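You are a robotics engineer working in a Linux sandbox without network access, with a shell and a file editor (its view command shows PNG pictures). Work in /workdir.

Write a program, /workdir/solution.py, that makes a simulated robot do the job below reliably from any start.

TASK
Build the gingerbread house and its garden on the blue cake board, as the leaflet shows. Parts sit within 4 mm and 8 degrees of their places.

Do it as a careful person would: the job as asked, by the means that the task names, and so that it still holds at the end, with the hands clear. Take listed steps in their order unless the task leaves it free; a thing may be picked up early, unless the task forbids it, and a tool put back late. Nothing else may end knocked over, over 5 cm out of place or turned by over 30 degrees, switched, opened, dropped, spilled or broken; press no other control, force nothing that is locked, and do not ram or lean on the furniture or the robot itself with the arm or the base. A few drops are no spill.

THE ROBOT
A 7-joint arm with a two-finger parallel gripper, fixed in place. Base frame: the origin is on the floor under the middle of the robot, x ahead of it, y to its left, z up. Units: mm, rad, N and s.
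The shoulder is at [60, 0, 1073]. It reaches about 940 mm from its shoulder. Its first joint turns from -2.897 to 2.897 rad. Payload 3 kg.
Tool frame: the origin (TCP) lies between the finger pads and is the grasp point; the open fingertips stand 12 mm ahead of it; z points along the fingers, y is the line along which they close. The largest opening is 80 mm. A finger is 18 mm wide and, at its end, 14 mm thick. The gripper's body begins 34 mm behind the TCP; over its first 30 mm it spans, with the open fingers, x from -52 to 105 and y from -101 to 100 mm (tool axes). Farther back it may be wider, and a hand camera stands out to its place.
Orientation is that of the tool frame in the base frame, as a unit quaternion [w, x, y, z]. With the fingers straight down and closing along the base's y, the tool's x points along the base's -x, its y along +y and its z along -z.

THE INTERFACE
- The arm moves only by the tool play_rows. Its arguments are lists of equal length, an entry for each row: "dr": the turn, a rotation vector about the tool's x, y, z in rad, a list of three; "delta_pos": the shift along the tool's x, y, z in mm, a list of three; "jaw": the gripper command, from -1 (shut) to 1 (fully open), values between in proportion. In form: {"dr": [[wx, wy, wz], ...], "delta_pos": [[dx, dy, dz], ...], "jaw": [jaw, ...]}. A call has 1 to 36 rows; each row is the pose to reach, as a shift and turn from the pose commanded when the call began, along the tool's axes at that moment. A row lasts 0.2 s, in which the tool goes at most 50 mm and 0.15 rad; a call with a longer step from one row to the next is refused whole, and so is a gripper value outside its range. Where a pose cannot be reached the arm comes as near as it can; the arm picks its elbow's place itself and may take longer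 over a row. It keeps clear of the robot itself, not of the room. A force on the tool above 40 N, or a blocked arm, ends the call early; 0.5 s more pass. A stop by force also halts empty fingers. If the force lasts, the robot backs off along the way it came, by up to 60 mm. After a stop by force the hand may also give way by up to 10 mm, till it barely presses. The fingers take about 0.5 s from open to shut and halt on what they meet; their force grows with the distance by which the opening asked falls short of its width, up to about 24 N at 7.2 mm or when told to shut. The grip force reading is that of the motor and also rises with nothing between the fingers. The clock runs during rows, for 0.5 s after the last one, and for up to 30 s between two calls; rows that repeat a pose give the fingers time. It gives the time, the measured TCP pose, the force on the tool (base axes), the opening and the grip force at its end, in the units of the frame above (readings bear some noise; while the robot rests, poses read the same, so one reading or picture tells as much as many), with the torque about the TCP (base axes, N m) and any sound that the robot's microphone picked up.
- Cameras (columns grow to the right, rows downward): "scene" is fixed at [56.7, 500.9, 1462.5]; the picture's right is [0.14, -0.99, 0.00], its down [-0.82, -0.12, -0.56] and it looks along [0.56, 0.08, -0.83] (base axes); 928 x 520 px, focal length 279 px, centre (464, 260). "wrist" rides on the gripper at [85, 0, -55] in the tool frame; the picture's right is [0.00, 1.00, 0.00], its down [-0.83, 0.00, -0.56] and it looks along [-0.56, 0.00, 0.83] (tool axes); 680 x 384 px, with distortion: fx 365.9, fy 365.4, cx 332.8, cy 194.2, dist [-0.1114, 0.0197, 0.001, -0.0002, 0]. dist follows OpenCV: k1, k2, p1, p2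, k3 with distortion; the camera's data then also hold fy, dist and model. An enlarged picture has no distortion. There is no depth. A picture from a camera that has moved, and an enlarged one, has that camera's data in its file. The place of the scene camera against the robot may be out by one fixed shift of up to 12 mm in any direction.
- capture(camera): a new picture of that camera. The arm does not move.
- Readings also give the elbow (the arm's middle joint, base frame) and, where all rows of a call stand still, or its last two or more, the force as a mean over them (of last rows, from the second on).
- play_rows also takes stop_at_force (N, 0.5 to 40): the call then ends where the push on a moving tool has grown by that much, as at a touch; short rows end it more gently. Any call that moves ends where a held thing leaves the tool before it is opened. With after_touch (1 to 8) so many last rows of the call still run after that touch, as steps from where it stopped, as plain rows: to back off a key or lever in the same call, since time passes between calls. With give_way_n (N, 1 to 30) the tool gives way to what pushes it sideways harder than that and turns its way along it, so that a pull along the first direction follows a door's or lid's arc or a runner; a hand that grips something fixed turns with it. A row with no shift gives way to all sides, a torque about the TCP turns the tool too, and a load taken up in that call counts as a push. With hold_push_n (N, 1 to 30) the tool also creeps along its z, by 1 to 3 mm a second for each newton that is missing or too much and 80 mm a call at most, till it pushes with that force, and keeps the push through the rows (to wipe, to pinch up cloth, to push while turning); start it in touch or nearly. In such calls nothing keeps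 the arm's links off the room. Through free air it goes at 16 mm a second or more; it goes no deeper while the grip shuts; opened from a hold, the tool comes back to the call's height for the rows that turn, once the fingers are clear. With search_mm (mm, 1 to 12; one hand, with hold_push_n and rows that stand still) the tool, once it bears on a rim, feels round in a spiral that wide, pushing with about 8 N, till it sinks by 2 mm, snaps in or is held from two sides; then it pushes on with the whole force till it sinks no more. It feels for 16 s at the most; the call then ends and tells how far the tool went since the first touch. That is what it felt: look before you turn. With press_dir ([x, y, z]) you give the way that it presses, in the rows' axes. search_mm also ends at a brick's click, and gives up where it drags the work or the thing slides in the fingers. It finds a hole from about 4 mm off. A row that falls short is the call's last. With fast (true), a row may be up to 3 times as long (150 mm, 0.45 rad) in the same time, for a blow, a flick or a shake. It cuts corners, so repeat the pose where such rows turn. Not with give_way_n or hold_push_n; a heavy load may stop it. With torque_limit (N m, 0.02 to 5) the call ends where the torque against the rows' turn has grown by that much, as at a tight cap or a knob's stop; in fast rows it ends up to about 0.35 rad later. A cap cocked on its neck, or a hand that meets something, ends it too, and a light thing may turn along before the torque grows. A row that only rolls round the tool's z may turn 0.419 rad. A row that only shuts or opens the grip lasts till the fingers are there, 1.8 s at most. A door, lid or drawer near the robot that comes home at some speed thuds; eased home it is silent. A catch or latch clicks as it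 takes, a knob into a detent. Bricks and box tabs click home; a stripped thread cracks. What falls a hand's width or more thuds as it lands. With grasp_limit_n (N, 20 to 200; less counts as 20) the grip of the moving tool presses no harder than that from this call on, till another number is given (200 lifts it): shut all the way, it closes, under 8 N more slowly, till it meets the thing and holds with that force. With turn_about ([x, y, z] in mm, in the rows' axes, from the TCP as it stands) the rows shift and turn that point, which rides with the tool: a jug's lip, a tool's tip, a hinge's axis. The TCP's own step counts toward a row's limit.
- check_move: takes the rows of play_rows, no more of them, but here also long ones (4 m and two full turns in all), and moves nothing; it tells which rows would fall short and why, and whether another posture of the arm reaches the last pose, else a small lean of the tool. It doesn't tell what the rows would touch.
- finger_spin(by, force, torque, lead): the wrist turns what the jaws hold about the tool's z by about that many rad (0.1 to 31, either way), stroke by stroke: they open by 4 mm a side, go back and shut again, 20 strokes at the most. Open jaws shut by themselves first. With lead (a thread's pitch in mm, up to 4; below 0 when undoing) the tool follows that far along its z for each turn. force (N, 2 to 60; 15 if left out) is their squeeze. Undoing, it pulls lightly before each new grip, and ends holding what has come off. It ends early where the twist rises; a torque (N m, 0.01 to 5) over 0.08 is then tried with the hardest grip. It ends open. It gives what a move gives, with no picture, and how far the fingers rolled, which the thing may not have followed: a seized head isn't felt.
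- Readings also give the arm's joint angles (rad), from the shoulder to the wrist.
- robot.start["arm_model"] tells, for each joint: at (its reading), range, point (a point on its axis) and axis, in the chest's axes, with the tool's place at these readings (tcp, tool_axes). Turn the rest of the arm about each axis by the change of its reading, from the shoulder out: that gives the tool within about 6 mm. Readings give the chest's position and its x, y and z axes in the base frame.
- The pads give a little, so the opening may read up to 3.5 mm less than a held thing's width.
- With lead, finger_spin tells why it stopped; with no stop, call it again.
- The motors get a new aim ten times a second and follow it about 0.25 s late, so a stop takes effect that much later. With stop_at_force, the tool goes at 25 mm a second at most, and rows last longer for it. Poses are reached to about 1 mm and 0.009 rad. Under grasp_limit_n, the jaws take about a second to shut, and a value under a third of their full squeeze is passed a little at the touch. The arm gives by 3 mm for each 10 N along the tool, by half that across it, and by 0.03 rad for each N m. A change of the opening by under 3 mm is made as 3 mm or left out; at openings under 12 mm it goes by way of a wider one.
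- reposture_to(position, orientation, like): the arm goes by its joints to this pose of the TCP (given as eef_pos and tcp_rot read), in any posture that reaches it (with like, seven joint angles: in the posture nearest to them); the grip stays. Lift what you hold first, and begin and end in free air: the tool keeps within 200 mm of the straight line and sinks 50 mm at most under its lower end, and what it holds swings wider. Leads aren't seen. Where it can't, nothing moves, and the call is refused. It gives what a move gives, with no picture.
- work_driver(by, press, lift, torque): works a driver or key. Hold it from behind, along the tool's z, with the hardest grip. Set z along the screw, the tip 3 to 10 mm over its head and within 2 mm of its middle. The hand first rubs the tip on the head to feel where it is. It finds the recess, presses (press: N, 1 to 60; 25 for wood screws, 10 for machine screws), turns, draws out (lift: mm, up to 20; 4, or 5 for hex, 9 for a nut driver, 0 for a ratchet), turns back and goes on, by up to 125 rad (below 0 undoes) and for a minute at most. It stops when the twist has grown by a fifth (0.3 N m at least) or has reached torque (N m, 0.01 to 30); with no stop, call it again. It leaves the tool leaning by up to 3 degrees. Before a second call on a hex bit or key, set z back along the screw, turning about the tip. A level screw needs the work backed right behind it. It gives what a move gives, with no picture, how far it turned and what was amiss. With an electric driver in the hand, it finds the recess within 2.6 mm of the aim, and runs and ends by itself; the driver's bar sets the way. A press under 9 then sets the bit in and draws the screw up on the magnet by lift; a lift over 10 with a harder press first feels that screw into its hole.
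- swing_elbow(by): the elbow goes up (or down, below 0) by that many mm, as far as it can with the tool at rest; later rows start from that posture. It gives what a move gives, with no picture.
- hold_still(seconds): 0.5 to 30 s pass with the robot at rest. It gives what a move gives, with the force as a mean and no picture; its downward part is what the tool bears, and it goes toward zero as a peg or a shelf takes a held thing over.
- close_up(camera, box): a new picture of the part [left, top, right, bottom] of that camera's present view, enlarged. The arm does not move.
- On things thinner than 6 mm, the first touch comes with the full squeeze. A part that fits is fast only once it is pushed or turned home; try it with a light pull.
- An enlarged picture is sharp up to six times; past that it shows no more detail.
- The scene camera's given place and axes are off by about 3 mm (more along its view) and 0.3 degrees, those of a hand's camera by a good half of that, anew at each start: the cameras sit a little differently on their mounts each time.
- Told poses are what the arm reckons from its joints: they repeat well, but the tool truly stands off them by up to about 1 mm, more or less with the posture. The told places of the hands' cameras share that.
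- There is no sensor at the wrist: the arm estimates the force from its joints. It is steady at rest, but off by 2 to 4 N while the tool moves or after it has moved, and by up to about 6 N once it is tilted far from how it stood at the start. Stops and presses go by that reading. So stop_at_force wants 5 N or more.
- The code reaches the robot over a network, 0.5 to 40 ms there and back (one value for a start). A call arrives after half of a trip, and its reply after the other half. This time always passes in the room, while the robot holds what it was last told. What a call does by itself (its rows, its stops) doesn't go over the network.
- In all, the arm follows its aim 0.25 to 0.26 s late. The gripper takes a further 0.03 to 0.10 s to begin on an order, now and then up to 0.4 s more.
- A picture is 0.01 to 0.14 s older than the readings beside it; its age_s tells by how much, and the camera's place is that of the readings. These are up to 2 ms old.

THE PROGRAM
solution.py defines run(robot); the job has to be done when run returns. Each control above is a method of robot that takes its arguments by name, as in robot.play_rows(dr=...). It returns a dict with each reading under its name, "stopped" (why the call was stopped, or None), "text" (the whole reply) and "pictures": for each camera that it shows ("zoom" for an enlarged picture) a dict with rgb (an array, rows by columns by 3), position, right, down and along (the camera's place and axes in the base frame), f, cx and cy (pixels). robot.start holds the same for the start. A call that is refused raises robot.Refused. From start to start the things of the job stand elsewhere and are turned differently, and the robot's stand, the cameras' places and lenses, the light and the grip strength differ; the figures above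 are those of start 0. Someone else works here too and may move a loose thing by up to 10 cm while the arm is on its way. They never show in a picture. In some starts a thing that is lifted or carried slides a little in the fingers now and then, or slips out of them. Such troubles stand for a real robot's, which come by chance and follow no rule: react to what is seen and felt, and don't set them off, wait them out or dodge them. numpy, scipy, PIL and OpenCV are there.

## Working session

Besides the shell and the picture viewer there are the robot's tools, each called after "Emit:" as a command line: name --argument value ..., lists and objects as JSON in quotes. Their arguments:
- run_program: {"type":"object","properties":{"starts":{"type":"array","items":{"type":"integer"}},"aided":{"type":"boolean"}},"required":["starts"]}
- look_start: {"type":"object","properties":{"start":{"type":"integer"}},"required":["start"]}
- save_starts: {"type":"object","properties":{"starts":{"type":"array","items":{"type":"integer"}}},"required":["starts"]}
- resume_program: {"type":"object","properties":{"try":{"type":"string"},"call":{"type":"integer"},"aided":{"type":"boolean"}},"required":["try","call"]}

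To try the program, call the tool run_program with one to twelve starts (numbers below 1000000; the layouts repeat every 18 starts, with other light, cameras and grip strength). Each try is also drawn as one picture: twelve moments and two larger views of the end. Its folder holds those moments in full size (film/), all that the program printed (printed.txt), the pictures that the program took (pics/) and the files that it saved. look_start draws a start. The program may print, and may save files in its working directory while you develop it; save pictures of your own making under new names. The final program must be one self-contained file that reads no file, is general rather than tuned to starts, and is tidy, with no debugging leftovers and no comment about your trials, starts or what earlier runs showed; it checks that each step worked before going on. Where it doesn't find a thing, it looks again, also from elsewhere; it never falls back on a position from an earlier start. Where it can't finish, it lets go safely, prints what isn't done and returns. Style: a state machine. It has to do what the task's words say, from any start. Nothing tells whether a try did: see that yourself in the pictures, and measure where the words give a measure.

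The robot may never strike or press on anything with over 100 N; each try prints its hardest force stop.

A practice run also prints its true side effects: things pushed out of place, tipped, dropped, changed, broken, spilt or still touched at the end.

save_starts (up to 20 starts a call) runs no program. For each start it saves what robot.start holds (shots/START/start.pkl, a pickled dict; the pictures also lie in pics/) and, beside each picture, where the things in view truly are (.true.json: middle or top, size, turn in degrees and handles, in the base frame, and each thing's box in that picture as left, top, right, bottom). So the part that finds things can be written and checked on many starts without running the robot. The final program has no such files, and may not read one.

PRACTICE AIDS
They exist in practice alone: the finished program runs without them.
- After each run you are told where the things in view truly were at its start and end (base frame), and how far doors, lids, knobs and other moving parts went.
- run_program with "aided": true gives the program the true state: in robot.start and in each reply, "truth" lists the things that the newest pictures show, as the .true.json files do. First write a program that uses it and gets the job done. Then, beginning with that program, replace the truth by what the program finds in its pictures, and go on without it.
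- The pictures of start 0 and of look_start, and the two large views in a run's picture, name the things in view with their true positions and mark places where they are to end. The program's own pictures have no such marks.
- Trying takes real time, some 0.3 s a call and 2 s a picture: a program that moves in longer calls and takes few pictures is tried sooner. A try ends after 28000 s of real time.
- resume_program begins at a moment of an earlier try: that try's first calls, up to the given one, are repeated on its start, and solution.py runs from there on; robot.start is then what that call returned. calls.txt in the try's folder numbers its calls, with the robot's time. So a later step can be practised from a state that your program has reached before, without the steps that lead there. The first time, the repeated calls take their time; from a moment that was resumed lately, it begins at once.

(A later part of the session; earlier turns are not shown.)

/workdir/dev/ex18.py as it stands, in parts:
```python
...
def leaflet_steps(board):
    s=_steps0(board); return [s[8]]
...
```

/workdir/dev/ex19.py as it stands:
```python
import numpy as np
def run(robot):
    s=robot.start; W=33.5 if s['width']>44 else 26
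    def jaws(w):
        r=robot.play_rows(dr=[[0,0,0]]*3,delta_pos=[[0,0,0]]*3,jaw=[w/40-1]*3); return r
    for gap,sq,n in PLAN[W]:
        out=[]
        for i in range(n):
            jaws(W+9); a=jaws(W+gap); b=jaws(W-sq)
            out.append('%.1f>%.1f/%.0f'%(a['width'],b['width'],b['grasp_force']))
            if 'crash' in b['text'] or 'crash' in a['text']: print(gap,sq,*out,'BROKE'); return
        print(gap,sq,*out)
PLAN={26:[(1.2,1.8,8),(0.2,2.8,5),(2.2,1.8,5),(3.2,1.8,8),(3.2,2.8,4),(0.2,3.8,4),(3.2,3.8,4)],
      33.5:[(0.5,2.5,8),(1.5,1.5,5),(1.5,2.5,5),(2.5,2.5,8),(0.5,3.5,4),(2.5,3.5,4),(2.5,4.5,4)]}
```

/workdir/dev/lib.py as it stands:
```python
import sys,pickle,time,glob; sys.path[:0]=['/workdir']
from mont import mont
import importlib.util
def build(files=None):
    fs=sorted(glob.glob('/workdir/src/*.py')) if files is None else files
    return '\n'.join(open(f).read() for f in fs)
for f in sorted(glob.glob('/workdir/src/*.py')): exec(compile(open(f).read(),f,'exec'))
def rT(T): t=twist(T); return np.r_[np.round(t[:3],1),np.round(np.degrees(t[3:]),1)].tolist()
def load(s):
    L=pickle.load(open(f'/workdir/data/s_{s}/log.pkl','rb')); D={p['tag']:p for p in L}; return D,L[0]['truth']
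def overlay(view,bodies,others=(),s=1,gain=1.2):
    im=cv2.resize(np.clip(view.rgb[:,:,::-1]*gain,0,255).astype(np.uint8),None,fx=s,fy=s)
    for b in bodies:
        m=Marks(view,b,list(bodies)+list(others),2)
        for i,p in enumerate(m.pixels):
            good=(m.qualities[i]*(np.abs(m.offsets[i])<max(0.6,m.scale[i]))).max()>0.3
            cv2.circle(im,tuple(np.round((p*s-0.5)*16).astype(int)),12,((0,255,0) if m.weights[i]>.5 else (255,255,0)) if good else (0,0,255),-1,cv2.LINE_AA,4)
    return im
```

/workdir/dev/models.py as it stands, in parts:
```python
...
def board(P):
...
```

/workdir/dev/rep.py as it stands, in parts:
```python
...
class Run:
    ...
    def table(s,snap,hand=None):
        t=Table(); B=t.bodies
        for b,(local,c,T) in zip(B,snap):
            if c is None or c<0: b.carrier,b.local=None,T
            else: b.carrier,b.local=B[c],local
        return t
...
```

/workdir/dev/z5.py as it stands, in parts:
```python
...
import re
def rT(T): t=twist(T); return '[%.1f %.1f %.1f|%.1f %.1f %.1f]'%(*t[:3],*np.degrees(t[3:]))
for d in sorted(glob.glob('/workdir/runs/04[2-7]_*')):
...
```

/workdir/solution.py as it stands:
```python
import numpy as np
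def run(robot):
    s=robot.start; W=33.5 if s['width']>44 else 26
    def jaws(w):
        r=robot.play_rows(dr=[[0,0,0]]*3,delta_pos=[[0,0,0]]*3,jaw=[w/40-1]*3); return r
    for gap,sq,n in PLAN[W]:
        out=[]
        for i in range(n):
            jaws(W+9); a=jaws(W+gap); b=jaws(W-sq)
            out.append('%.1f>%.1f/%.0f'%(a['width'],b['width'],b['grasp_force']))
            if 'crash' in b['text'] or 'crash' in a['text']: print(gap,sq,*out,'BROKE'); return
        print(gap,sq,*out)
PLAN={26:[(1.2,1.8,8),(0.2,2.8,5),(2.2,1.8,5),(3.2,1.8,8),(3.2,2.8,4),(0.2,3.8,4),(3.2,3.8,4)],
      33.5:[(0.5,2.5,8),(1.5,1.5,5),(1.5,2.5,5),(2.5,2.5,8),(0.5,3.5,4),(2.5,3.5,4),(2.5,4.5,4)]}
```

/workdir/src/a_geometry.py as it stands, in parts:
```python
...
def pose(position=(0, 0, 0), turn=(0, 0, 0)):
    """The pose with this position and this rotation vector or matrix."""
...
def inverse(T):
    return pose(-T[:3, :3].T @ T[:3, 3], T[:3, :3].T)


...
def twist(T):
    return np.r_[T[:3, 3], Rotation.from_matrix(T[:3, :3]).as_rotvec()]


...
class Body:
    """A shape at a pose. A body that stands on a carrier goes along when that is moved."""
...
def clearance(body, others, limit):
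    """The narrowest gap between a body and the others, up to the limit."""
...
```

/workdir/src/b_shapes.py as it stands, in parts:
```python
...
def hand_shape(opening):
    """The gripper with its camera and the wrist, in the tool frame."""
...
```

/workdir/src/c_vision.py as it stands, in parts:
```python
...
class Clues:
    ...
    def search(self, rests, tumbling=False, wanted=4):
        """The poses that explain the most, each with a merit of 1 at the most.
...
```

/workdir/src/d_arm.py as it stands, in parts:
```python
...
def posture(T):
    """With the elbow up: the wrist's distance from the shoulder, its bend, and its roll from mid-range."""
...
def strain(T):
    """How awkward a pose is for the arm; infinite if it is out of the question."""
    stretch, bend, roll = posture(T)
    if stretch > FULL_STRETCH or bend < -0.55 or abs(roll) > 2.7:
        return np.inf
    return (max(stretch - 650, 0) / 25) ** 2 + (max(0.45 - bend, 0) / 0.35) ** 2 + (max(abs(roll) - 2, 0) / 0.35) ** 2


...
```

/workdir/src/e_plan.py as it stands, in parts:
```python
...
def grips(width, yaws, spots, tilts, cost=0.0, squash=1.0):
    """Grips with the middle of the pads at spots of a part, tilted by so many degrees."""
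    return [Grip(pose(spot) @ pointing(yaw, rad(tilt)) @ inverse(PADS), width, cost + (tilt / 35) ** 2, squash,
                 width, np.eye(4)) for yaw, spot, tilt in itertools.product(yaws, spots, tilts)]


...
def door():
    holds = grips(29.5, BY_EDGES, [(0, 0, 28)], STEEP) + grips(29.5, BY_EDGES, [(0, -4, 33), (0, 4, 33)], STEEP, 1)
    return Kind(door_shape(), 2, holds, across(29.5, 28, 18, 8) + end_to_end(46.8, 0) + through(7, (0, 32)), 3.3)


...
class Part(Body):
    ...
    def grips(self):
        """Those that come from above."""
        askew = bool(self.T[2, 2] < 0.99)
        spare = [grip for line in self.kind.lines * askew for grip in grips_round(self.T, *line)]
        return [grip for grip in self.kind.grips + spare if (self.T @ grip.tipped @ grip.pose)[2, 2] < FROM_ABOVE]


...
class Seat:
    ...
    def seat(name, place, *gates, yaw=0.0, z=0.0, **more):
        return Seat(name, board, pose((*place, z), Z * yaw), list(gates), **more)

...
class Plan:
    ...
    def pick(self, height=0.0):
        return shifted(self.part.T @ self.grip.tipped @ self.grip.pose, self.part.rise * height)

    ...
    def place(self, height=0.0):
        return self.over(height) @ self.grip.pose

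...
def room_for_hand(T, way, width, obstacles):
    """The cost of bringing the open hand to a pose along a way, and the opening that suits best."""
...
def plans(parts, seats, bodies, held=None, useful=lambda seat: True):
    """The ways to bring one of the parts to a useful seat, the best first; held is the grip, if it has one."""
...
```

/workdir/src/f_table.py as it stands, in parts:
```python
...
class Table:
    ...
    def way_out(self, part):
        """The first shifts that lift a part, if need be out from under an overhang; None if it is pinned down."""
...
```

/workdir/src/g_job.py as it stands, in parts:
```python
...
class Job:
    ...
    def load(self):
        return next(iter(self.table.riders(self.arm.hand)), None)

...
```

Emit:
resume_program --try "051_start310" --call 372 --aided true

```text
start 310: the program ran to its end; ended at 745 s after 114 calls; force stops 0; side effects: house tree low0 is still touched; picture: runs/056_start310/film.png
truly, at the start (base frame, mm): cake board middle [397.0, 374.0, 754.0], turned -44.0 degrees; gingerbread gable middle [260.0, 662.0, 802.0], turned -49.0 degrees; gingerbread wall middle [170.0, 685.0, 779.0], turned -49.0 degrees; gingerbread roof middle [647.0, 283.0, 757.0], turned -43.0 degrees; dark tree biscuit middle [74.0, 634.0, 785.0], turned -49.0 degrees; pale tree biscuit middle [114.0, 668.0, 789.0], turned -49.0 degrees; fence wafer middle [34.0, 599.0, 767.0], turned -49.0 degrees; candy stick middle [185.0, 507.0, 778.0], turned -49.0 degrees; gingerbread gable middle [274.0, 727.0, 802.0], turned -49.0 degrees; gingerbread wall middle [244.0, 600.0, 779.0], turned -49.0 degrees; gingerbread roof middle [727.0, 208.0, 757.0], turned -43.0 degrees; dark tree biscuit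 middle [133.0, 566.0, 785.0], turned -49.0 degrees; pale tree biscuit middle [173.0, 600.0, 789.0], turned -49.0 degrees; fence wafer middle [93.0, 531.0, 767.0], turned -49.0 degrees; candy stick middle [225.0, 541.0, 778.0], turned -49.0 degrees; chocolate door middle [144.0, 472.0, 773.0], turned -49.0 degrees
truly, at the end (base frame, mm): cake board middle [397.0, 374.0, 754.0], turned -44.0 degrees; gingerbread gable middle [453.0, 433.0, 806.0], turned -44.0 degrees; gingerbread wall middle [388.0, 438.0, 783.0], turned -134.0 degrees; gingerbread roof middle [394.0, 432.0, 843.0], turned 136.0 degrees; dark tree biscuit middle [74.0, 633.0, 785.0], turned -49.0 degrees; pale tree biscuit middle [115.0, 668.0, 789.0], turned -49.0 degrees; fence wafer middle [35.0, 599.0, 767.0], turned -49.0 degrees; candy stick middle [185.0, 506.0, 778.0], turned -49.0 degrees; gingerbread gable middle [395.0, 373.0, 806.0], turned -44.0 degrees; gingerbread wall middle [462.0, 367.0, 783.0], turned -134.0 degrees; gingerbread roof middle [455.0, 374.0, 843.0], turned -44.0 degrees; dark tree biscuit middle [456.0, 282.0, 789.0], turned -134.0 degrees; pale tree biscuit middle [174.0, 600.0, 789.0], turned -49.0 degrees; fence wafer middle [94.0, 531.0, 767.0], turned -49.0 degrees; candy stick middle [225.0, 541.0, 778.0], turned -49.0 degrees; biscuit chimney middle [425.0, 403.0, 877.0], turned 136.0 degrees
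0.5 2.5 34.0>33.3/10 34.3>33.3/11 34.3>33.3/10 34.3>33.3/11 34.3>33.3/11 34.3>33.3/11 34.3>33.3/11 34.3>33.3/11
1.5 1.5 35.4>33.7/5 34.7>33.3/8 35.4>33.3/9 35.4>33.7/6 34.7>33.3/8
1.5 2.5 35.4>33.3/8 35.4>33.3/8 35.4>33.3/8 35.4>33.3/8 35.4>33.3/8
2.5 2.5 36.4>33.3/8 36.4>33.3/8 36.4>33.3/8 36.4>33.3/8 36.4>33.3/8 36.4>33.3/8 36.4>33.3/8 36.4>33.3/8
0.5 3.5 34.3>33.2/15 34.2>33.2/16 34.2>33.2/15 34.2>33.2/15
2.5 3.5 36.0>33.2/15 36.0>33.2/15 36.0>33.2/16 36.0>33.2/16
2.5 4.5 36.0>33.0/19 35.9>33.0/20 35.9>33.0/20 35.9>33.0/19
```

```bash
cd /workdir; sed -i "s/if 'crash' in b\['text'\] or 'crash' in a\['text'\]/if b.get('heard') or a.get('heard')/; s/^PLAN={26:.*/PLAN={26:[(2.2,0.8,22),(0.2,2.8,3),(1.2,1.8,6)],/" dev/ex19.py; cp dev/ex19.py solution.py; grep -l grasp_limit dev/*.py; cat dev/rep.py | head -50
```

```text
dev/ex10.py
dev/ex11.py
dev/ex5.py
dev/ex8.py
from lib import *
import json,os
from PIL import Image
class Run:
    def __init__(s,run):
        s.dir=glob.glob(f'/workdir/runs/{run}*')[0] if not os.path.isdir(run) else run
        s.L=pickle.load(open(s.dir+'/log.pkl','rb')); s.V={e[1]:e for e in s.L if e[0]=='view'}; s.C={e[1]:e for e in s.L if e[0]=='call'}
        s.F=[e for e in s.L if e[0]=='fit']; s.S=[e for e in s.L if e[0]=='state']
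        s.files=dict(zip(sorted(s.V),sorted(glob.glob(s.dir+'/pics/*_zoom.png'),key=lambda f:int(os.path.basename(f).split('_')[0]))[-len(s.V):]))
    def view(s,i):
        e=s.V[i]; f=s.files[i]; p=json.load(open(f[:-3]+'json')); p['rgb']=np.array(Image.open(f).convert('RGB'))
        v=View(p,Body(hand_shape(round(e[6])),e[5]),gains=e[7]); v.T=e[2]; v.id=i; return v
    def table(s,snap,hand=None):
        t=Table(); B=t.bodies
        for b,(local,c,T) in zip(B,snap):
            if c is None or c<0: b.carrier,b.local=None,T
            else: b.carrier,b.local=B[c],local
        return t
    def after(s,i):
        f=[e for e in s.F if max(e[3])==i or i in e[3][-2:]]
        return s.table(f[-1][9] if f else s.V[i][9])
if __name__=='__main__':
    # rep.py RUN cols scale ids... (prefix r = raw)
    r=Run(sys.argv[1]); ims=[]
    for a in sys.argv[4:]:
        i=int(a.lstrip('r')); v=r.view(i); t=r.after(i)
        im=np.clip(v.rgb[:,:,::-1]*1.2,0,255).astype(np.uint8) if a[0]=='r' else overlay(v,[b for b in t.bodies[1:] if b.found],[TABLE])
        cv2.putText(im,str(i),(5,18),0,0.55,(0,255,255),1); ims.append(im)
    mont(ims,'/workdir/m.png',int(sys.argv[2]),float(sys.argv[3]))
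```

Emit:
resume_program --try "051_start303" --call 513 --aided true

```text
start 303: the program ran to its end; ended at 1103 s after 93 calls; force stops 0; side effects: house gable0 broken; house chimney is still touched; picture: runs/057_start303/film.png
truly, at the start (base frame, mm): cake board middle [440.0, 515.0, 754.0], turned -43.0 degrees; gingerbread gable middle [295.0, 756.0, 802.0], turned -47.0 degrees; gingerbread wall middle [205.0, 775.0, 779.0], turned -47.0 degrees; gingerbread roof middle [691.0, 378.0, 757.0], turned -43.0 degrees; dark tree biscuit middle [111.0, 719.0, 785.0], turned -47.0 degrees; pale tree biscuit middle [150.0, 756.0, 789.0], turned -47.0 degrees; fence wafer middle [73.0, 683.0, 767.0], turned -47.0 degrees; candy stick middle [227.0, 597.0, 778.0], turned -47.0 degrees; gingerbread gable middle [306.0, 821.0, 802.0], turned -47.0 degrees; gingerbread wall middle [282.0, 693.0, 779.0], turned -47.0 degrees; gingerbread roof middle [771.0, 303.0, 757.0], turned -43.0 degrees; dark tree biscuit middle [173.0, 654.0, 785.0], turned -47.0 degrees; pale tree biscuit middle [211.0, 690.0, 789.0], turned -47.0 degrees; fence wafer middle [135.0, 617.0, 767.0], turned -47.0 degrees; candy stick middle [265.0, 634.0, 778.0], turned -47.0 degrees; chocolate door middle [188.0, 561.0, 773.0], turned -47.0 degrees
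truly, at the end (base frame, mm): cake board middle [442.0, 517.0, 754.0], turned -44.0 degrees; gingerbread gable middle [441.0, 515.0, 806.0], turned -44.0 degrees; gingerbread roof middle [500.0, 517.0, 843.0], turned -44.0 degrees; dark tree biscuit middle [111.0, 719.0, 785.0], turned -47.0 degrees; pale tree biscuit middle [150.0, 756.0, 789.0], turned -47.0 degrees; fence wafer middle [72.0, 683.0, 767.0], turned -47.0 degrees; candy stick middle [226.0, 597.0, 778.0], turned -47.0 degrees; gingerbread gable middle [499.0, 576.0, 806.0], turned -44.0 degrees; gingerbread roof middle [440.0, 575.0, 843.0], turned 136.0 degrees; dark tree biscuit middle [173.0, 654.0, 785.0], turned -47.0 degrees; pale tree biscuit middle [211.0, 690.0, 789.0], turned -47.0 degrees; fence wafer middle [134.0, 617.0, 767.0], turned -47.0 degrees; candy stick middle [265.0, 634.0, 778.0], turned -47.0 degrees; chocolate door middle [427.0, 502.0, 777.0], turned 136.0 degrees; biscuit chimney middle [593.0, 271.0, 767.0], turned 49.0 degrees; gumdrop middle [507.0, 307.0, 751.0], turned 19.0 degrees
2.2 0.8 28.2>25.8/3 27.9>25.8/4 27.9>25.8/4 27.9>25.8/4 27.9>25.8/4 27.9>25.8/4 27.9>25.8/4 27.9>25.8/3 27.9>25.8/4 27.9>25.8/4 27.9>25.8/4 27.9>25.8/4 27.9>25.8/4 27.9>25.8/4 27.9>25.8/4 27.9>25.8/4 27.9>25.8/4 27.9>25.8/4 27.9>25.8/3 27.9>25.8/4 27.9>25.8/4 27.9>25.8/4
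0.2 2.8 25.8>25.8/15 25.8>25.8/16 25.8>25.8/15
1.2 1.8 26.9>25.8/7 26.9>25.8/8 26.9>25.8/8 26.9>25.8/8 26.9>25.8/8 26.9>25.8/8
```

```bash
cd /workdir; cat > dev/ex20.py <<'EOF'
import numpy as np
def run(robot):
    W=26; rng=np.random.default_rng(SEED)
    def jaws(w):
        return robot.play_rows(dr=[[0,0,0]],delta_pos=[[0,0,0]],jaw=[w/40-1])
    for steps,n in PLAN:
        out=[]
        for i in range(n):
            jaws(rng.uniform(55,79)); R=[jaws(W+s) for s in steps]; a,b=R[-2:]
            out.append('%.1f/%.0f'%(a['width'],b['grasp_force']))
            if any(r.get('heard') for r in R): print(steps,*out,'BROKE',[r.get('heard') for r in R],b['width']); return
        print(steps,*out)
SEED=1
PLAN=[((3,-1.0),24),((3.2,0.2,-2.8),24),((3,-1.7),30)]
EOF
cp dev/ex20.py solution.py; cat > dev/y1.py <<'EOF'
from rep import *
r=Run('052_start303'); e=[s for s in r.S if s[1]=='choose' and s[2]==178][0]; t=r.table(e[3]['snap'])
steps=leaflet_steps(t.board); door=[p for p in t.parts if p.name=='door'][0]; seat=steps[2][0]
print('way_out',t.way_out(door), 'plans',len(list(itertools.islice(plans([door],[seat],t.bodies),50))))
print('door',np.round(door.centre,1),'seat',np.round(seat.T[:3,3],1))
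for p in t.parts[:20]:
    if p.carrier is t.board: print(p.name,np.round(twist(inverse(t.board.T)@p.T),2))
O=[b for b in t.bodies if b is not door]
for g in door.grips:
    pl=Plan(door,g); a=strain(pl.pick()); rp=room_for_hand(pl.pick(),door.rise,g.span,O)[0]
    out=[]
    for turn in (0,np.pi):
        q=replace(pl,seat=seat,turn=turn); out.append('%.1f %.1f'%(strain(q.place()),room_for_hand(q.place(),q.way,g.width,O)[0]))
    if a+rp<np.inf: print(np.round(g.pose[:3,3],1),np.round(g.pose[:3,2],2),np.round(g.pose[1,0]),'pick %.1f %.1f'%(a,rp),out)
EOF
./py y1.py | head -70
```

```text
way_out [array([1.23449245e-02, 1.76903949e-02, 1.59999855e+01]), array([ 0.,  0., 25.])] plans 0
door [187.7 560.1 774.4] seat [425.6 499.2 754.3]
gable [-0.25 -1.83  0.17 -0.    0.    0.  ]
gable [-2.200e-01  8.234e+01 -3.000e-02 -0.000e+00  0.000e+00 -0.000e+00]
wall [ 5.200e+01  4.085e+01 -5.000e-02 -0.000e+00  0.000e+00 -1.570e+00]
wall [-52.01  40.25  -0.16   0.     0.     1.57]
```

Emit:
resume_program --try "051_start303" --call 513 --aided true

```text
start 303: the program ran to its end; ended at 1235 s after 258 calls; force stops 0; side effects: house gable0 broken; house chimney is still touched; picture: runs/058_start303/film.png
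truly, at the start (base frame, mm): cake board middle [440.0, 515.0, 754.0], turned -43.0 degrees; gingerbread gable middle [295.0, 756.0, 802.0], turned -47.0 degrees; gingerbread wall middle [205.0, 775.0, 779.0], turned -47.0 degrees; gingerbread roof middle [691.0, 378.0, 757.0], turned -43.0 degrees; dark tree biscuit middle [111.0, 719.0, 785.0], turned -47.0 degrees; pale tree biscuit middle [150.0, 756.0, 789.0], turned -47.0 degrees; fence wafer middle [73.0, 683.0, 767.0], turned -47.0 degrees; candy stick middle [227.0, 597.0, 778.0], turned -47.0 degrees; gingerbread gable middle [306.0, 821.0, 802.0], turned -47.0 degrees; gingerbread wall middle [282.0, 693.0, 779.0], turned -47.0 degrees; gingerbread roof middle [771.0, 303.0, 757.0], turned -43.0 degrees; dark tree biscuit middle [173.0, 654.0, 785.0], turned -47.0 degrees; pale tree biscuit middle [211.0, 690.0, 789.0], turned -47.0 degrees; fence wafer middle [135.0, 617.0, 767.0], turned -47.0 degrees; candy stick middle [265.0, 634.0, 778.0], turned -47.0 degrees; chocolate door middle [188.0, 561.0, 773.0], turned -47.0 degrees
truly, at the end (base frame, mm): cake board middle [442.0, 517.0, 754.0], turned -44.0 degrees; gingerbread gable middle [441.0, 515.0, 806.0], turned -44.0 degrees; gingerbread roof middle [500.0, 517.0, 843.0], turned -44.0 degrees; dark tree biscuit middle [111.0, 719.0, 785.0], turned -47.0 degrees; pale tree biscuit middle [150.0, 756.0, 789.0], turned -47.0 degrees; fence wafer middle [72.0, 683.0, 767.0], turned -47.0 degrees; candy stick middle [226.0, 597.0, 778.0], turned -47.0 degrees; gingerbread gable middle [499.0, 576.0, 806.0], turned -44.0 degrees; gingerbread roof middle [440.0, 575.0, 843.0], turned 136.0 degrees; dark tree biscuit middle [173.0, 654.0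, 785.0], turned -47.0 degrees; pale tree biscuit middle [211.0, 690.0, 789.0], turned -47.0 degrees; fence wafer middle [134.0, 617.0, 767.0], turned -47.0 degrees; candy stick middle [265.0, 634.0, 778.0], turned -47.0 degrees; chocolate door middle [427.0, 502.0, 777.0], turned 136.0 degrees; biscuit chimney middle [592.0, 271.0, 767.0], turned 49.0 degrees; gumdrop middle [507.0, 307.0, 751.0], turned 19.0 degrees
(3, -1.0) 29.2/15 28.9/4 28.9/4 29.2/8 28.9/4 28.9/4 29.6/5 28.9/4 29.2/16 28.9/4 28.9/8 28.6/5 28.9/4 28.9/4 28.9/4 28.9/3 28.9/4 28.9/4 28.9/4 28.9/4 28.6/5 28.9/4 28.9/4 28.6/5
(3.2, 0.2, -2.8) 25.8/15 25.8/15 25.8/16 25.8/16 25.8/15 25.8/16 26.2/16 25.8/15 26.5/15 25.8/15 25.8/16 26.5/15 25.8/15 25.8/16 25.8/16 25.8/16 26.2/16 26.5/16 26.5/16 25.8/15 26.5/15 26.2/16 26.2/16 26.5/15
(3, -1.7) 28.9/8 28.9/8 28.9/11 29.2/6 28.9/8 29.2/7 28.9/8 28.9/8 28.6/12 29.2/7 29.2/6 28.9/8 28.9/7 28.9/7 28.9/8 28.9/8 29.2/6 28.9/8 28.9/8 29.2/7 28.9/8 28.9/8 28.9/7 28.9/8 28.9/8 28.9/8 28.9/9 28.9/8 28.6/11 29.2/7
```

```bash
cd /workdir; cat > dev/y2.py <<'EOF'
import glob,pickle,sys,numpy as np,collections
rows=[]
for d in sorted(sum([glob.glob(f'/workdir/runs/{r}_start*') for r in sys.argv[1:]],[])):
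    L=pickle.load(open(d+'/log.pkl','rb')); C=[]; name=None; G=[]
    for e in L:
        if e[0]=='call' and e[2]=='play_rows': C.append(e)
        if e[0]=='say' and e[1].startswith('APPROACH'): name=e[1].split(' grip')[0].split()[-1]
        if e[0]=='state' and e[1]=='lift':
            a,b=C[-2:]; ask=(b[3]['jaw'][0]+1)*40; G.append((name,a[4]['width'],ask,b[4]['width'],b[4]['grasp_force']))
    k=np.median([g[4]/(g[3]-g[2]) for g in G if g[0]!='fence'])
    for g in G: rows.append((g[0],g[4]/k-(g[3]-g[2]),k,g,d[-12:]))
for n in sorted({r[0] for r in rows}):
    x=np.array([r[1] for r in rows if r[0]==n]); print(n,len(x),np.round(np.percentile(x,[0,5,50,95,100]),1))
print('k',np.round(np.percentile([r[2] for r in rows],[0,10,50,90,100]),1))
for r in rows:
    if r[1]>1.3: print(r[4],'%.1f k%.1f'%r[1:3],np.round(r[3][1:],1),r[0])
EOF
python3 dev/y2.py 042 043 044 047 052; cat >> dev/y1.py <<'EOF'
print(len(door.grips),door.T.round(2))
for g in door.grips[:80:3]:
    pl=Plan(door,g); print(np.round(g.pose[:3,3],1),np.round(g.pose[:3,2],2),np.round(g.pose[1,0]),np.round(posture(pl.pick()),2),strain(pl.pick()),[(getattr(b,'name','base'),round(clearance(Body(hand_shape(36),pl.pick()),[b],8),1)) for b in O if clearance(Body(hand_shape(36),pl.pick()),[b],8)<3])
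EOF
./py y1.py | tail -30 | cut -c1-200
```

```text
chimney 49 [-0.6 -0.5 -0.2  0.2  0.3]
door 49 [-0.5 -0.5 -0.   0.5  0.8]
fence 96 [-0.1  0.   0.2  0.5  0.7]
gable 103 [-0.6 -0.2  0.2  3.3  4.2]
gumdrop 162 [-0.7 -0.4 -0.   0.5  0.6]
roof 103 [-0.4 -0.3  0.1  0.6  0.7]
stick 99 [-1.  -0.7 -0.1  0.9  2.2]
tree 196 [-0.7 -0.6 -0.1  0.2  0.4]
wall 102 [-0.7 -0.3  0.2  2.   3.3]
k [2.8 3.2 4.8 6.2 7.6]
042_start212 2.2 k5.3 [10.1  2.8  6.2 29.7] gable
042_start213 3.4 k3.2 [10.2  2.8  5.9 21.1] gable
042_start214 2.0 k4.9 [ 9.9  2.8  6.  25.3] wall
042_start215 2.6 k6.0 [ 9.9  2.8  6.1 35.7] gable
042_start215 2.2 k6.0 [14.8  8.8  9.6 17.8] stick
042_start217 1.5 k4.0 [10.3  2.8  6.5 21.1] gable
042_start217 1.5 k4.0 [10.4  2.8  6.5 21. ] gable
042_start217 1.6 k4.0 [10.4  2.8  6.1 19.8] wall
042_start217 1.6 k4.0 [10.1  2.8  6.1 19.8] wall
043_start215 2.2 k6.2 [ 9.9  2.8  6.1 33.8] gable
043_start223 1.6 k4.0 [10.4  2.8  6.5 21.1] gable
043_start223 1.7 k4.0 [ 9.2  2.8  6.1 20.1] wall
043_start223 2.0 k4.0 [10.5  2.8  6.1 21.3] wall
043_start224 2.0 k3.5 [10.4  2.8  6.6 20.3] gable
043_start225 2.4 k4.6 [ 9.4  2.8  6.1 26.5] gable
043_start225 2.1 k4.6 [ 9.9  2.8  6.1 24.8] wall
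044_start226 3.3 k3.2 [ 9.   2.8  6.6 22.7] gable
044_start228 1.8 k3.9 [10.6  2.8  6.3 20.7] gable
044_start228 1.8 k3.9 [ 9.9  2.8  5.9 18.9] wall
044_start229 4.0 k3.0 [ 9.5  2.8  6.2 22.5] gable
044_start232 4.1 k3.3 [10.2  2.8  6.1 24.8] gable
044_start232 4.2 k3.3 [10.2  2.8  6.4 26. ] gable
044_start233 3.5 k2.9 [ 9.8  2.8  6.2 20.1] gable
044_start233 3.2 k2.9 [10.3  2.8  6.5 20.1] gable
044_start233 3.3 k2.9 [ 9.4  2.8  6.5 20.4] wall
047_start237 1.3 k4.0 [10.4  2.8  6.5 20.1] gable
047_start237 1.4 k4.0 [10.4  2.8  6.5 20.3] gable
047_start237 1.5 k4.0 [ 9.1  2.8  6.5 20.9] wall
047_start240 2.1 k4.8 [ 9.5  2.8  6.1 26.2] wall
047_start242 3.3 k3.8 [ 9.3  2.8  6.4 26.3] gable
047_start242 3.3 k3.8 [10.4  2.8  6.4 26.5] gable
047_start243 1.8 k5.5 [ 9.7  2.8  6.2 28.7] wall
052_start301 2.5 k3.1 [10.2  2.8  6.6 19.7] gable
052_start301 2.5 k3.1 [10.4  2.8  6.3 18.7] wall
gable [-0.25 -1.83  0.17 -0.    0.    0.  ]
gable [-2.200e-01  8.234e+01 -3.000e-02 -0.000e+00  0.000e+00 -0.000e+00]
wall [ 5.200e+01  4.085e+01 -5.000e-02 -0.000e+00  0.000e+00 -1.570e+00]
wall [-52.01  40.25  -0.16   0.     0.     1.57]
66 [[ 6.8000e-01  7.3000e-01  0.0000e+00  1.8773e+02]
 [-7.3000e-01  6.8000e-01  0.0000e+00  5.6007e+02]
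 [ 0.0000e+00 -0.0000e+00  1.0000e+00  7.5099e+02]
 [ 0.0000e+00  0.0000e+00  0.0000e+00  1.0000e+00]]
[ 0.  0. 31.] [ 0.  0. -1.] 1.0 [ 4.9393e+02  4.7000e-01 -1.7600e+00] 0.0 [('base', np.float64(-37.0))]
[ 0.  -1.1 30.8] [-0.    0.37 -0.93] 1.0 [ 4.4469e+02 -2.3000e-01 -2.1000e+00] 3.85276976426535 [('base', np.float64(-12.0))]
[-0.   1.5 30.6] [ 0.   -0.5  -0.87] 1.0 [590.14   1.17  -1.98] 0.0 [('dark tree', np.float64(-1.4)), ('candy stick', np.float64(-8.7))]
[ 0.  -2.1 30.1] [-0.    0.71 -0.71] 1.0 [422.65  -0.69  -2.19] inf [('base', np.float64(-23.4))]
[ 0.   0.6 30.9] [-0.   -0.21 -0.98] -1.0 [529.92   0.75   1.26] 0.0 []
[-0.  -1.1 30.8] [ 0.    0.37 -0.93] -1.0 [ 4.4469e+02 -2.3000e-01  1.0400e+00] 3.774740853349476 [('base', np.float64(-5.9))]
[ 0.   1.8 30.4] [-0.  -0.6 -0.8] -1.0 [614.26   1.34   1.13] 0.0 [('dark tree', np.float64(-9.3)), ('candy stick', np.float64(-4.6))]
[-0.  -2.1 30.1] [ 0.    0.71 -0.71] -1.0 [422.65  -0.69   0.95] inf [('base', np.float64(-2.4))]
[-0.  -3.4 35.9] [ 0.   -0.21 -0.98] 1.0 [525.88   0.75  -1.87] 0.0 []
[ 0.  -5.5 35.6] [-0.    0.5  -0.87] 1.0 [ 4.291e+02 -3.700e-01 -2.130e+00] 5.628212064407865 [('base', np.float64(-21.2))]
[-0.  -2.2 35.4] [ 0.  -0.6 -0.8] 1.0 [610.1    1.33  -2.01] 0.0009461447597546233 [('dark tree', np.float64(-3.0)), ('candy stick', np.float64(-11.6))]
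[ 0.  4. 36.] [ 0.  0. -1.] 1.0 [ 4.9639e+02  4.8000e-01 -1.7700e+00] 0.0 [('base', np.float64(-33.1))]
[ 0.   2.9 35.8] [-0.    0.37 -0.93] 1.0 [ 4.4641e+02 -2.3000e-01 -2.1100e+00] 3.846128116002806 [('base', np.float64(-11.3))]
[-0.   5.5 35.6] [ 0.   -0.5  -0.87] 1.0 [593.05   1.19  -1.98] 0.0 [('dark tree', np.float64(-1.1)), ('candy stick', np.float64(-5.7))]
[ 0.   1.9 35.1] [-0.    0.71 -0.71] 1.0 [423.59  -0.68  -2.2 ] inf [('base', np.float64(-22.5))]
[ 0.  -3.4 35.9] [-0.   -0.21 -0.98] -1.0 [525.88   0.75   1.27] 0.0 [('base', np.float64(-1.3))]
[-0.  -5.1 35.8] [ 0.    0.37 -0.93] -1.0 [ 4.4028e+02 -2.3000e-01  1.0400e+00] 3.788225130322762 [('base', np.float64(-5.8))]
[ 0.  -2.2 35.4] [-0.  -0.6 -0.8] -1.0 [610.1    1.33   1.13] 0.0 [('dark tree', np.float64(-3.0)), ('candy stick', np.float64(-7.3))]
[-0.  -6.1 35.1] [ 0.    0.71 -0.71] -1.0 [417.8   -0.69   0.95] inf [('base', np.float64(2.3))]
[-0.   3.4 35.9] [ 0.    0.21 -0.98] -1.0 [4.6594e+02 2.5000e-01 1.5500e+00] 0.3340472061309034 [('base', np.float64(-47.9))]
[ 0.   5.5 35.6] [-0.   -0.5  -0.87] -1.0 [593.05   1.19   1.16] 0.0 [('dark tree', np.float64(-1.1)), ('candy stick', np.float64(1.6))]
[-0.   2.2 35.4] [ 0.   0.6 -0.8] -1.0 [428.27  -0.51   0.97] 7.492750724637698 [('base', np.float64(-5.8))]
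```

```bash
cd /workdir; grep locate runs/052_start303/trace.txt | cut -c1-150; grep -h "locate leaflet" runs/04[2347]_*/trace.txt runs/052*/trace.txt | awk '{for(i=1;i<=NF;i++) if($i=="True"||$i=="False") printf "%s:%s ",substr($i,1,1),$(i+1)}'; echo; grep -n -A12 "def leaflet_shape" src/b_shapes.py; ./py rep.py 052_start303 2 1.0 5 8
```

```text
  locate board [1] True 0.74 [444.0 518.9 754.0|0.0 0.0 -43.6]  err[4.0, 3.9, 0.6] -1 t0
  locate board [5] True 0.76 [442.7 515.4 754.0|0.0 -0.0 -43.7]  err[2.7, 0.4, 0.7] -1 t0
  locate leaflet [5, 8] False 0.36 [0.0 0.0 -5000.0|0.0 0.0 0.0] 
  locate leaflet [5, 11] True 0.50 [171.1 328.4 740.0|0.0 -0.0 -45.3] 
  locate rack [5, 24, 27] True 0.68 [188.1 560.8 750.0|0.0 -0.0 -46.8] 
  locate roof [5, 24, 27] True 0.70 [770.2 302.3 746.7|-0.0 -0.0 -43.1]  err[-0.8, -0.7, 2.6] -0 t0
  locate roof [5, 24, 27] True 0.69 [690.4 377.3 746.2|-0.0 -0.0 -43.0]  err[-0.6, -0.7, 2.2] 0 t0
  locate chimney [5, 24, 27] True 0.71 [592.1 270.5 745.1|-0.0 -0.0 49.6] 
  locate orange gumdrop [5, 24, 27] True 0.94 [506.6 306.7 742.3|-0.0 -0.0 40.8] 
  locate purple gumdrop [5, 24, 27] True 0.98 [602.0 197.0 747.0|0.0 -0.0 -144.0] 
  locate yellow gumdrop [5, 24, 27] True 0.89 [551.2 373.1 742.4|-0.0 0.0 127.1] 
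  locate tray [5, 24, 27] True 0.51 [676.4 282.1 740.0|-0.0 -0.0 137.0] 
T:0.70 T:0.73 T:0.64 T:0.46 T:0.42 T:0.67 T:0.72 T:0.76 T:0.61 F:0.39 T:0.60 T:0.73 T:0.75 T:0.70 T:0.43 T:0.71 T:0.76 F:0.38 T:0.60 T:0.74 T:0.74 T:0.60 T:0.65 T:0.68 T:0.73 T:0.68 T:0.51 T:0.64 T:0.73 T:0.67 T:0.64 T:0.68 T:0.66 T:0.65 T:0.62 T:0.67 T:0.66 F:0.42 T:0.71 T:0.53 T:0.74 T:0.73 T:0.66 T:0.74 T:0.64 T:0.73 T:0.75 T:0.67 T:0.66 T:0.65 T:0.50 T:0.66 F:0.36 T:0.50 T:0.68 
141:def leaflet_shape():
142-    """The sheet leans back from its foot; the blue plan is printed in its lower right corner."""
143-    lean = turned(X, -rad(29))
144-
145-    def sheet(x0, x1, z0, z1, y, material):
146-        faces = [apply(lean, [(x0, at, z0), (x1, at, z0), (x1, at, z1), (x0, at, z1)]) for at in (y, 3)]
147-        return Solid(*faces, material)
148-    return Shape([sheet(-211, 211, 0, 303, 0, WHITE), sheet(107, 195, 11, 80, -0.1, BLUE)])
149-
150-
151-@functools.cache
152-def hand_shape(opening):
153-    """The gripper with its camera and the wrist, in the tool frame."""
```

View /workdir/m.png

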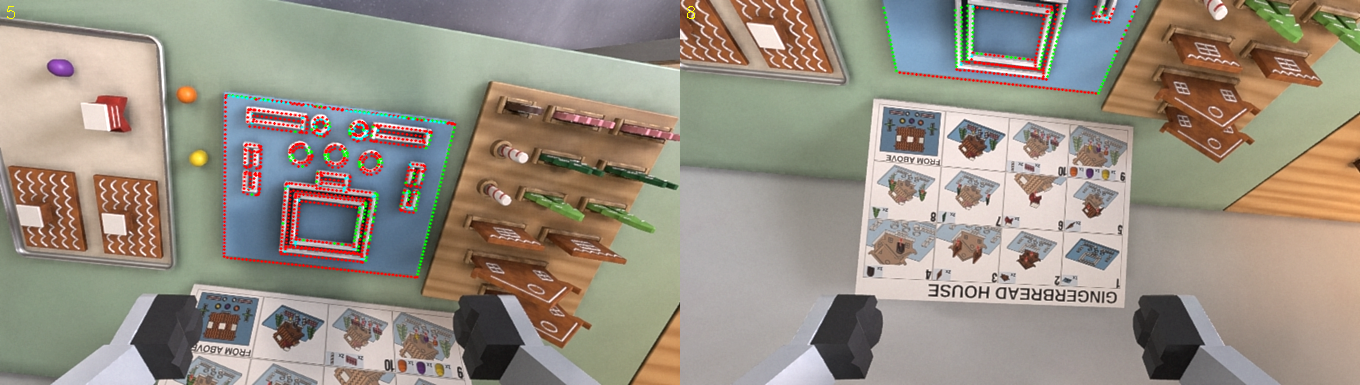

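```bash
cd /workdir; cat > dev/y3.py <<'EOF'
import glob,re,collections,numpy as np
D=collections.defaultdict(list)
for f in sorted(glob.glob('/workdir/runs/0[345]*_start*/trace.txt')):
    s=int(f.split('start')[1].split('/')[0]); L=[l for l in open(f) if 'locate leaflet' in l]; B=[l for l in open(f) if 'locate board' in l]
    if not L: continue
    g=lambda l:[float(x) for x in re.split('[ |]',re.findall(r'\[([^\[\]]*\|[^\[\]]*)\]',l)[0])]
    D[s%18].append((f.split('/')[3],re.search(r'(True|False) ([\d.]+)',L[-1])[2],g(L[-1]),g(B[-1]),len(L)))
for k in sorted(D):
    P=np.array([x[2] for x in D[k]])[:,[0,1,5]]; m=np.median(P,0); b=np.array(D[k][0][3][:2]); S=np.array([60,0]); be=np.arctan2(*(b-S)[::-1]); u=np.array([np.cos(be),np.sin(be)]); d=m[:2]-b
    print(k,len(P),m.round(),'rel',round(d@u),round(np.cross(u,d)),round(m[2]-np.degrees(be)+90),[(x[0],x[1],(p-m).round().tolist()) for x,p in zip(D[k],P) if np.abs(p-m).max()>12])
EOF
python3 dev/y3.py 2>/dev/null; sed -n '/^class Clues/,$p' src/c_vision.py
```

```text
class Clues:
    """The colours of a group of bodies, as far as the views show them near a point and the known bodies do not
    explain them."""

    STEP = 2

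    def __init__(self, group, views, known, middle, within):
        self.shape, self.views = group[0].shape, views
        self.points, self.ways, materials = probes(group)
        self.kinds, self.kind = np.unique(materials, return_inverse=True)
        self.grids, self.gains, self.depths = zip(*(self._chart(view, known, middle, within) for view in views))

    def _chart(self, view, known, middle, within):
        grid, seen, material, depth = view.compare(known, self.STEP)
        explained = np.maximum(likeness(seen, material) * (material >= 0), 0.25)
        gains = np.array([likeness(seen, kind, 1.3) - explained for kind in self.kinds])
        if list(self.kinds) == [CANDY]:
            # Much else is white too; a candy stick is told by the red stripes that go with it.
            stripes = stripiness(seen) - explained
            patch = np.ones([round(16 * view.focal / np.linalg.norm(view.origin - middle) / self.STEP)] * 2)
            both = np.minimum(cv2.dilate(gains[0], patch), cv2.dilate(stripes, patch))
            gains[0] = np.minimum(2 * np.minimum(np.maximum(gains[0], stripes), both), 0.75)
        ground = view.on_level(grid.reshape(-1, 2), RACK_TOP).reshape(seen.shape)
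        return grid, np.minimum(gains, np.linalg.norm((ground - middle)[..., :2], axis=-1) < within), depth

    def scores(self, poses):
        """How much the group would explain in each of the poses, and how much of it would show."""
        turns = poses[:, :3, :3].transpose(0, 2, 1)
        spots, facing = self.points @ turns + poses[:, None, :3, 3], self.ways @ turns
        total, showing = 0, 0
        for view, gains, depth in zip(self.views, self.gains, self.depths):
            pixels, distance = view.project(spots)[0], np.linalg.norm(view.origin - spots, axis=-1)
            column, row = np.moveaxis(np.clip(pixels, 0, view.size - 2).astype(int) // self.STEP, -1, 0)
            shown = view.holds(pixels, 2) & (distance < depth[row, column] + 8)
            frontal = shown * np.maximum((facing * (view.origin - spots)).sum(-1) / distance, 0) ** 2
            total, showing = total + (frontal * gains[self.kind, row, column]).mean(1), showing + frontal.mean(1)
        return total, showing

    def _first_tries(self, rests, count):
        """Batches of poses, each of which lays one probe on a pixel of its colour."""
        for view, grid, gains in zip(self.views, self.grids, self.gains):
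            for index in np.flatnonzero((gains > 0.3).any((1, 2)) & (self.kinds != WHITE)):
                poses = CHANCE.choice(rests, count)
                points = CHANCE.choice(self.points[self.kind == index], count)
                offsets = np.einsum('ijk,ik->ij', poses[:, :3, :3], points) + poses[:, :3, 3]
                spots = view.on_level(CHANCE.choice(grid[gains[index] > 0.3], count), offsets[:, 2])
                poses[:, :3, 3] += spots - offsets
                yield poses

    def _distinct(self, poses, scores, wanted):
        """The indices of the best poses that are unlike each other."""
        centres, chosen = poses[:, :3, :3] @ self.shape.centre + poses[:, :3, 3], []
        for index in np.argsort(-scores):
            apart = np.linalg.norm(centres[chosen] - centres[index], axis=1) > self.shape.radius / 2
            if (apart | ((poses[chosen, :3, :3] * poses[index, :3, :3]).sum((1, 2)) < 2.6)).all():
                chosen.append(index)
            if len(chosen) == wanted:
                break
        return chosen

    def search(self, rests, tumbling=False, wanted=4):
        """The poses that explain the most, each with a merit of 1 at the most.

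        They come from the rests, poses at the origin, by shifts and turns on the level, or by any if tumbling."""
        batches = list(self._first_tries(np.array(rests), 500))
        if not batches:
            return []
        poses, scores = np.vstack(batches), np.concatenate([self.scores(batch)[0] for batch in batches])
        poses = poses[self._distinct(poses, scores, 3 * wanted)]
        spread = np.repeat([self.shape.radius, 1.5], 3) * [1, 1, tumbling / 2, tumbling, tumbling, 1]
        for stride in np.geomspace(0.25, 0.015, 24 if tumbling else 10):
            steps = CHANCE.normal(size=(24 * len(poses), 6)) * spread * stride
            steps[::24] = 0
            near = np.repeat(poses, 24, 0)
            centres = near[:, :3, :3] @ self.shape.centre + near[:, :3, 3] + steps[:, :3]
            near[:, :3, :3] = Rotation.from_rotvec(steps[:, 3:]).as_matrix() @ near[:, :3, :3]
            near[:, :3, 3] = centres - near[:, :3, :3] @ self.shape.centre
            scores = self.scores(near)[0].reshape(-1, 24)
            poses, scores = near[24 * np.arange(len(poses)) + scores.argmax(1)], scores.max(1)
        return [(merit, poses[index]) for index in self._distinct(poses, scores, wanted)
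                for merit in [1 - 0.5 * (scores.max() - scores[index]) / max(scores.max(), 0.02)]]
```

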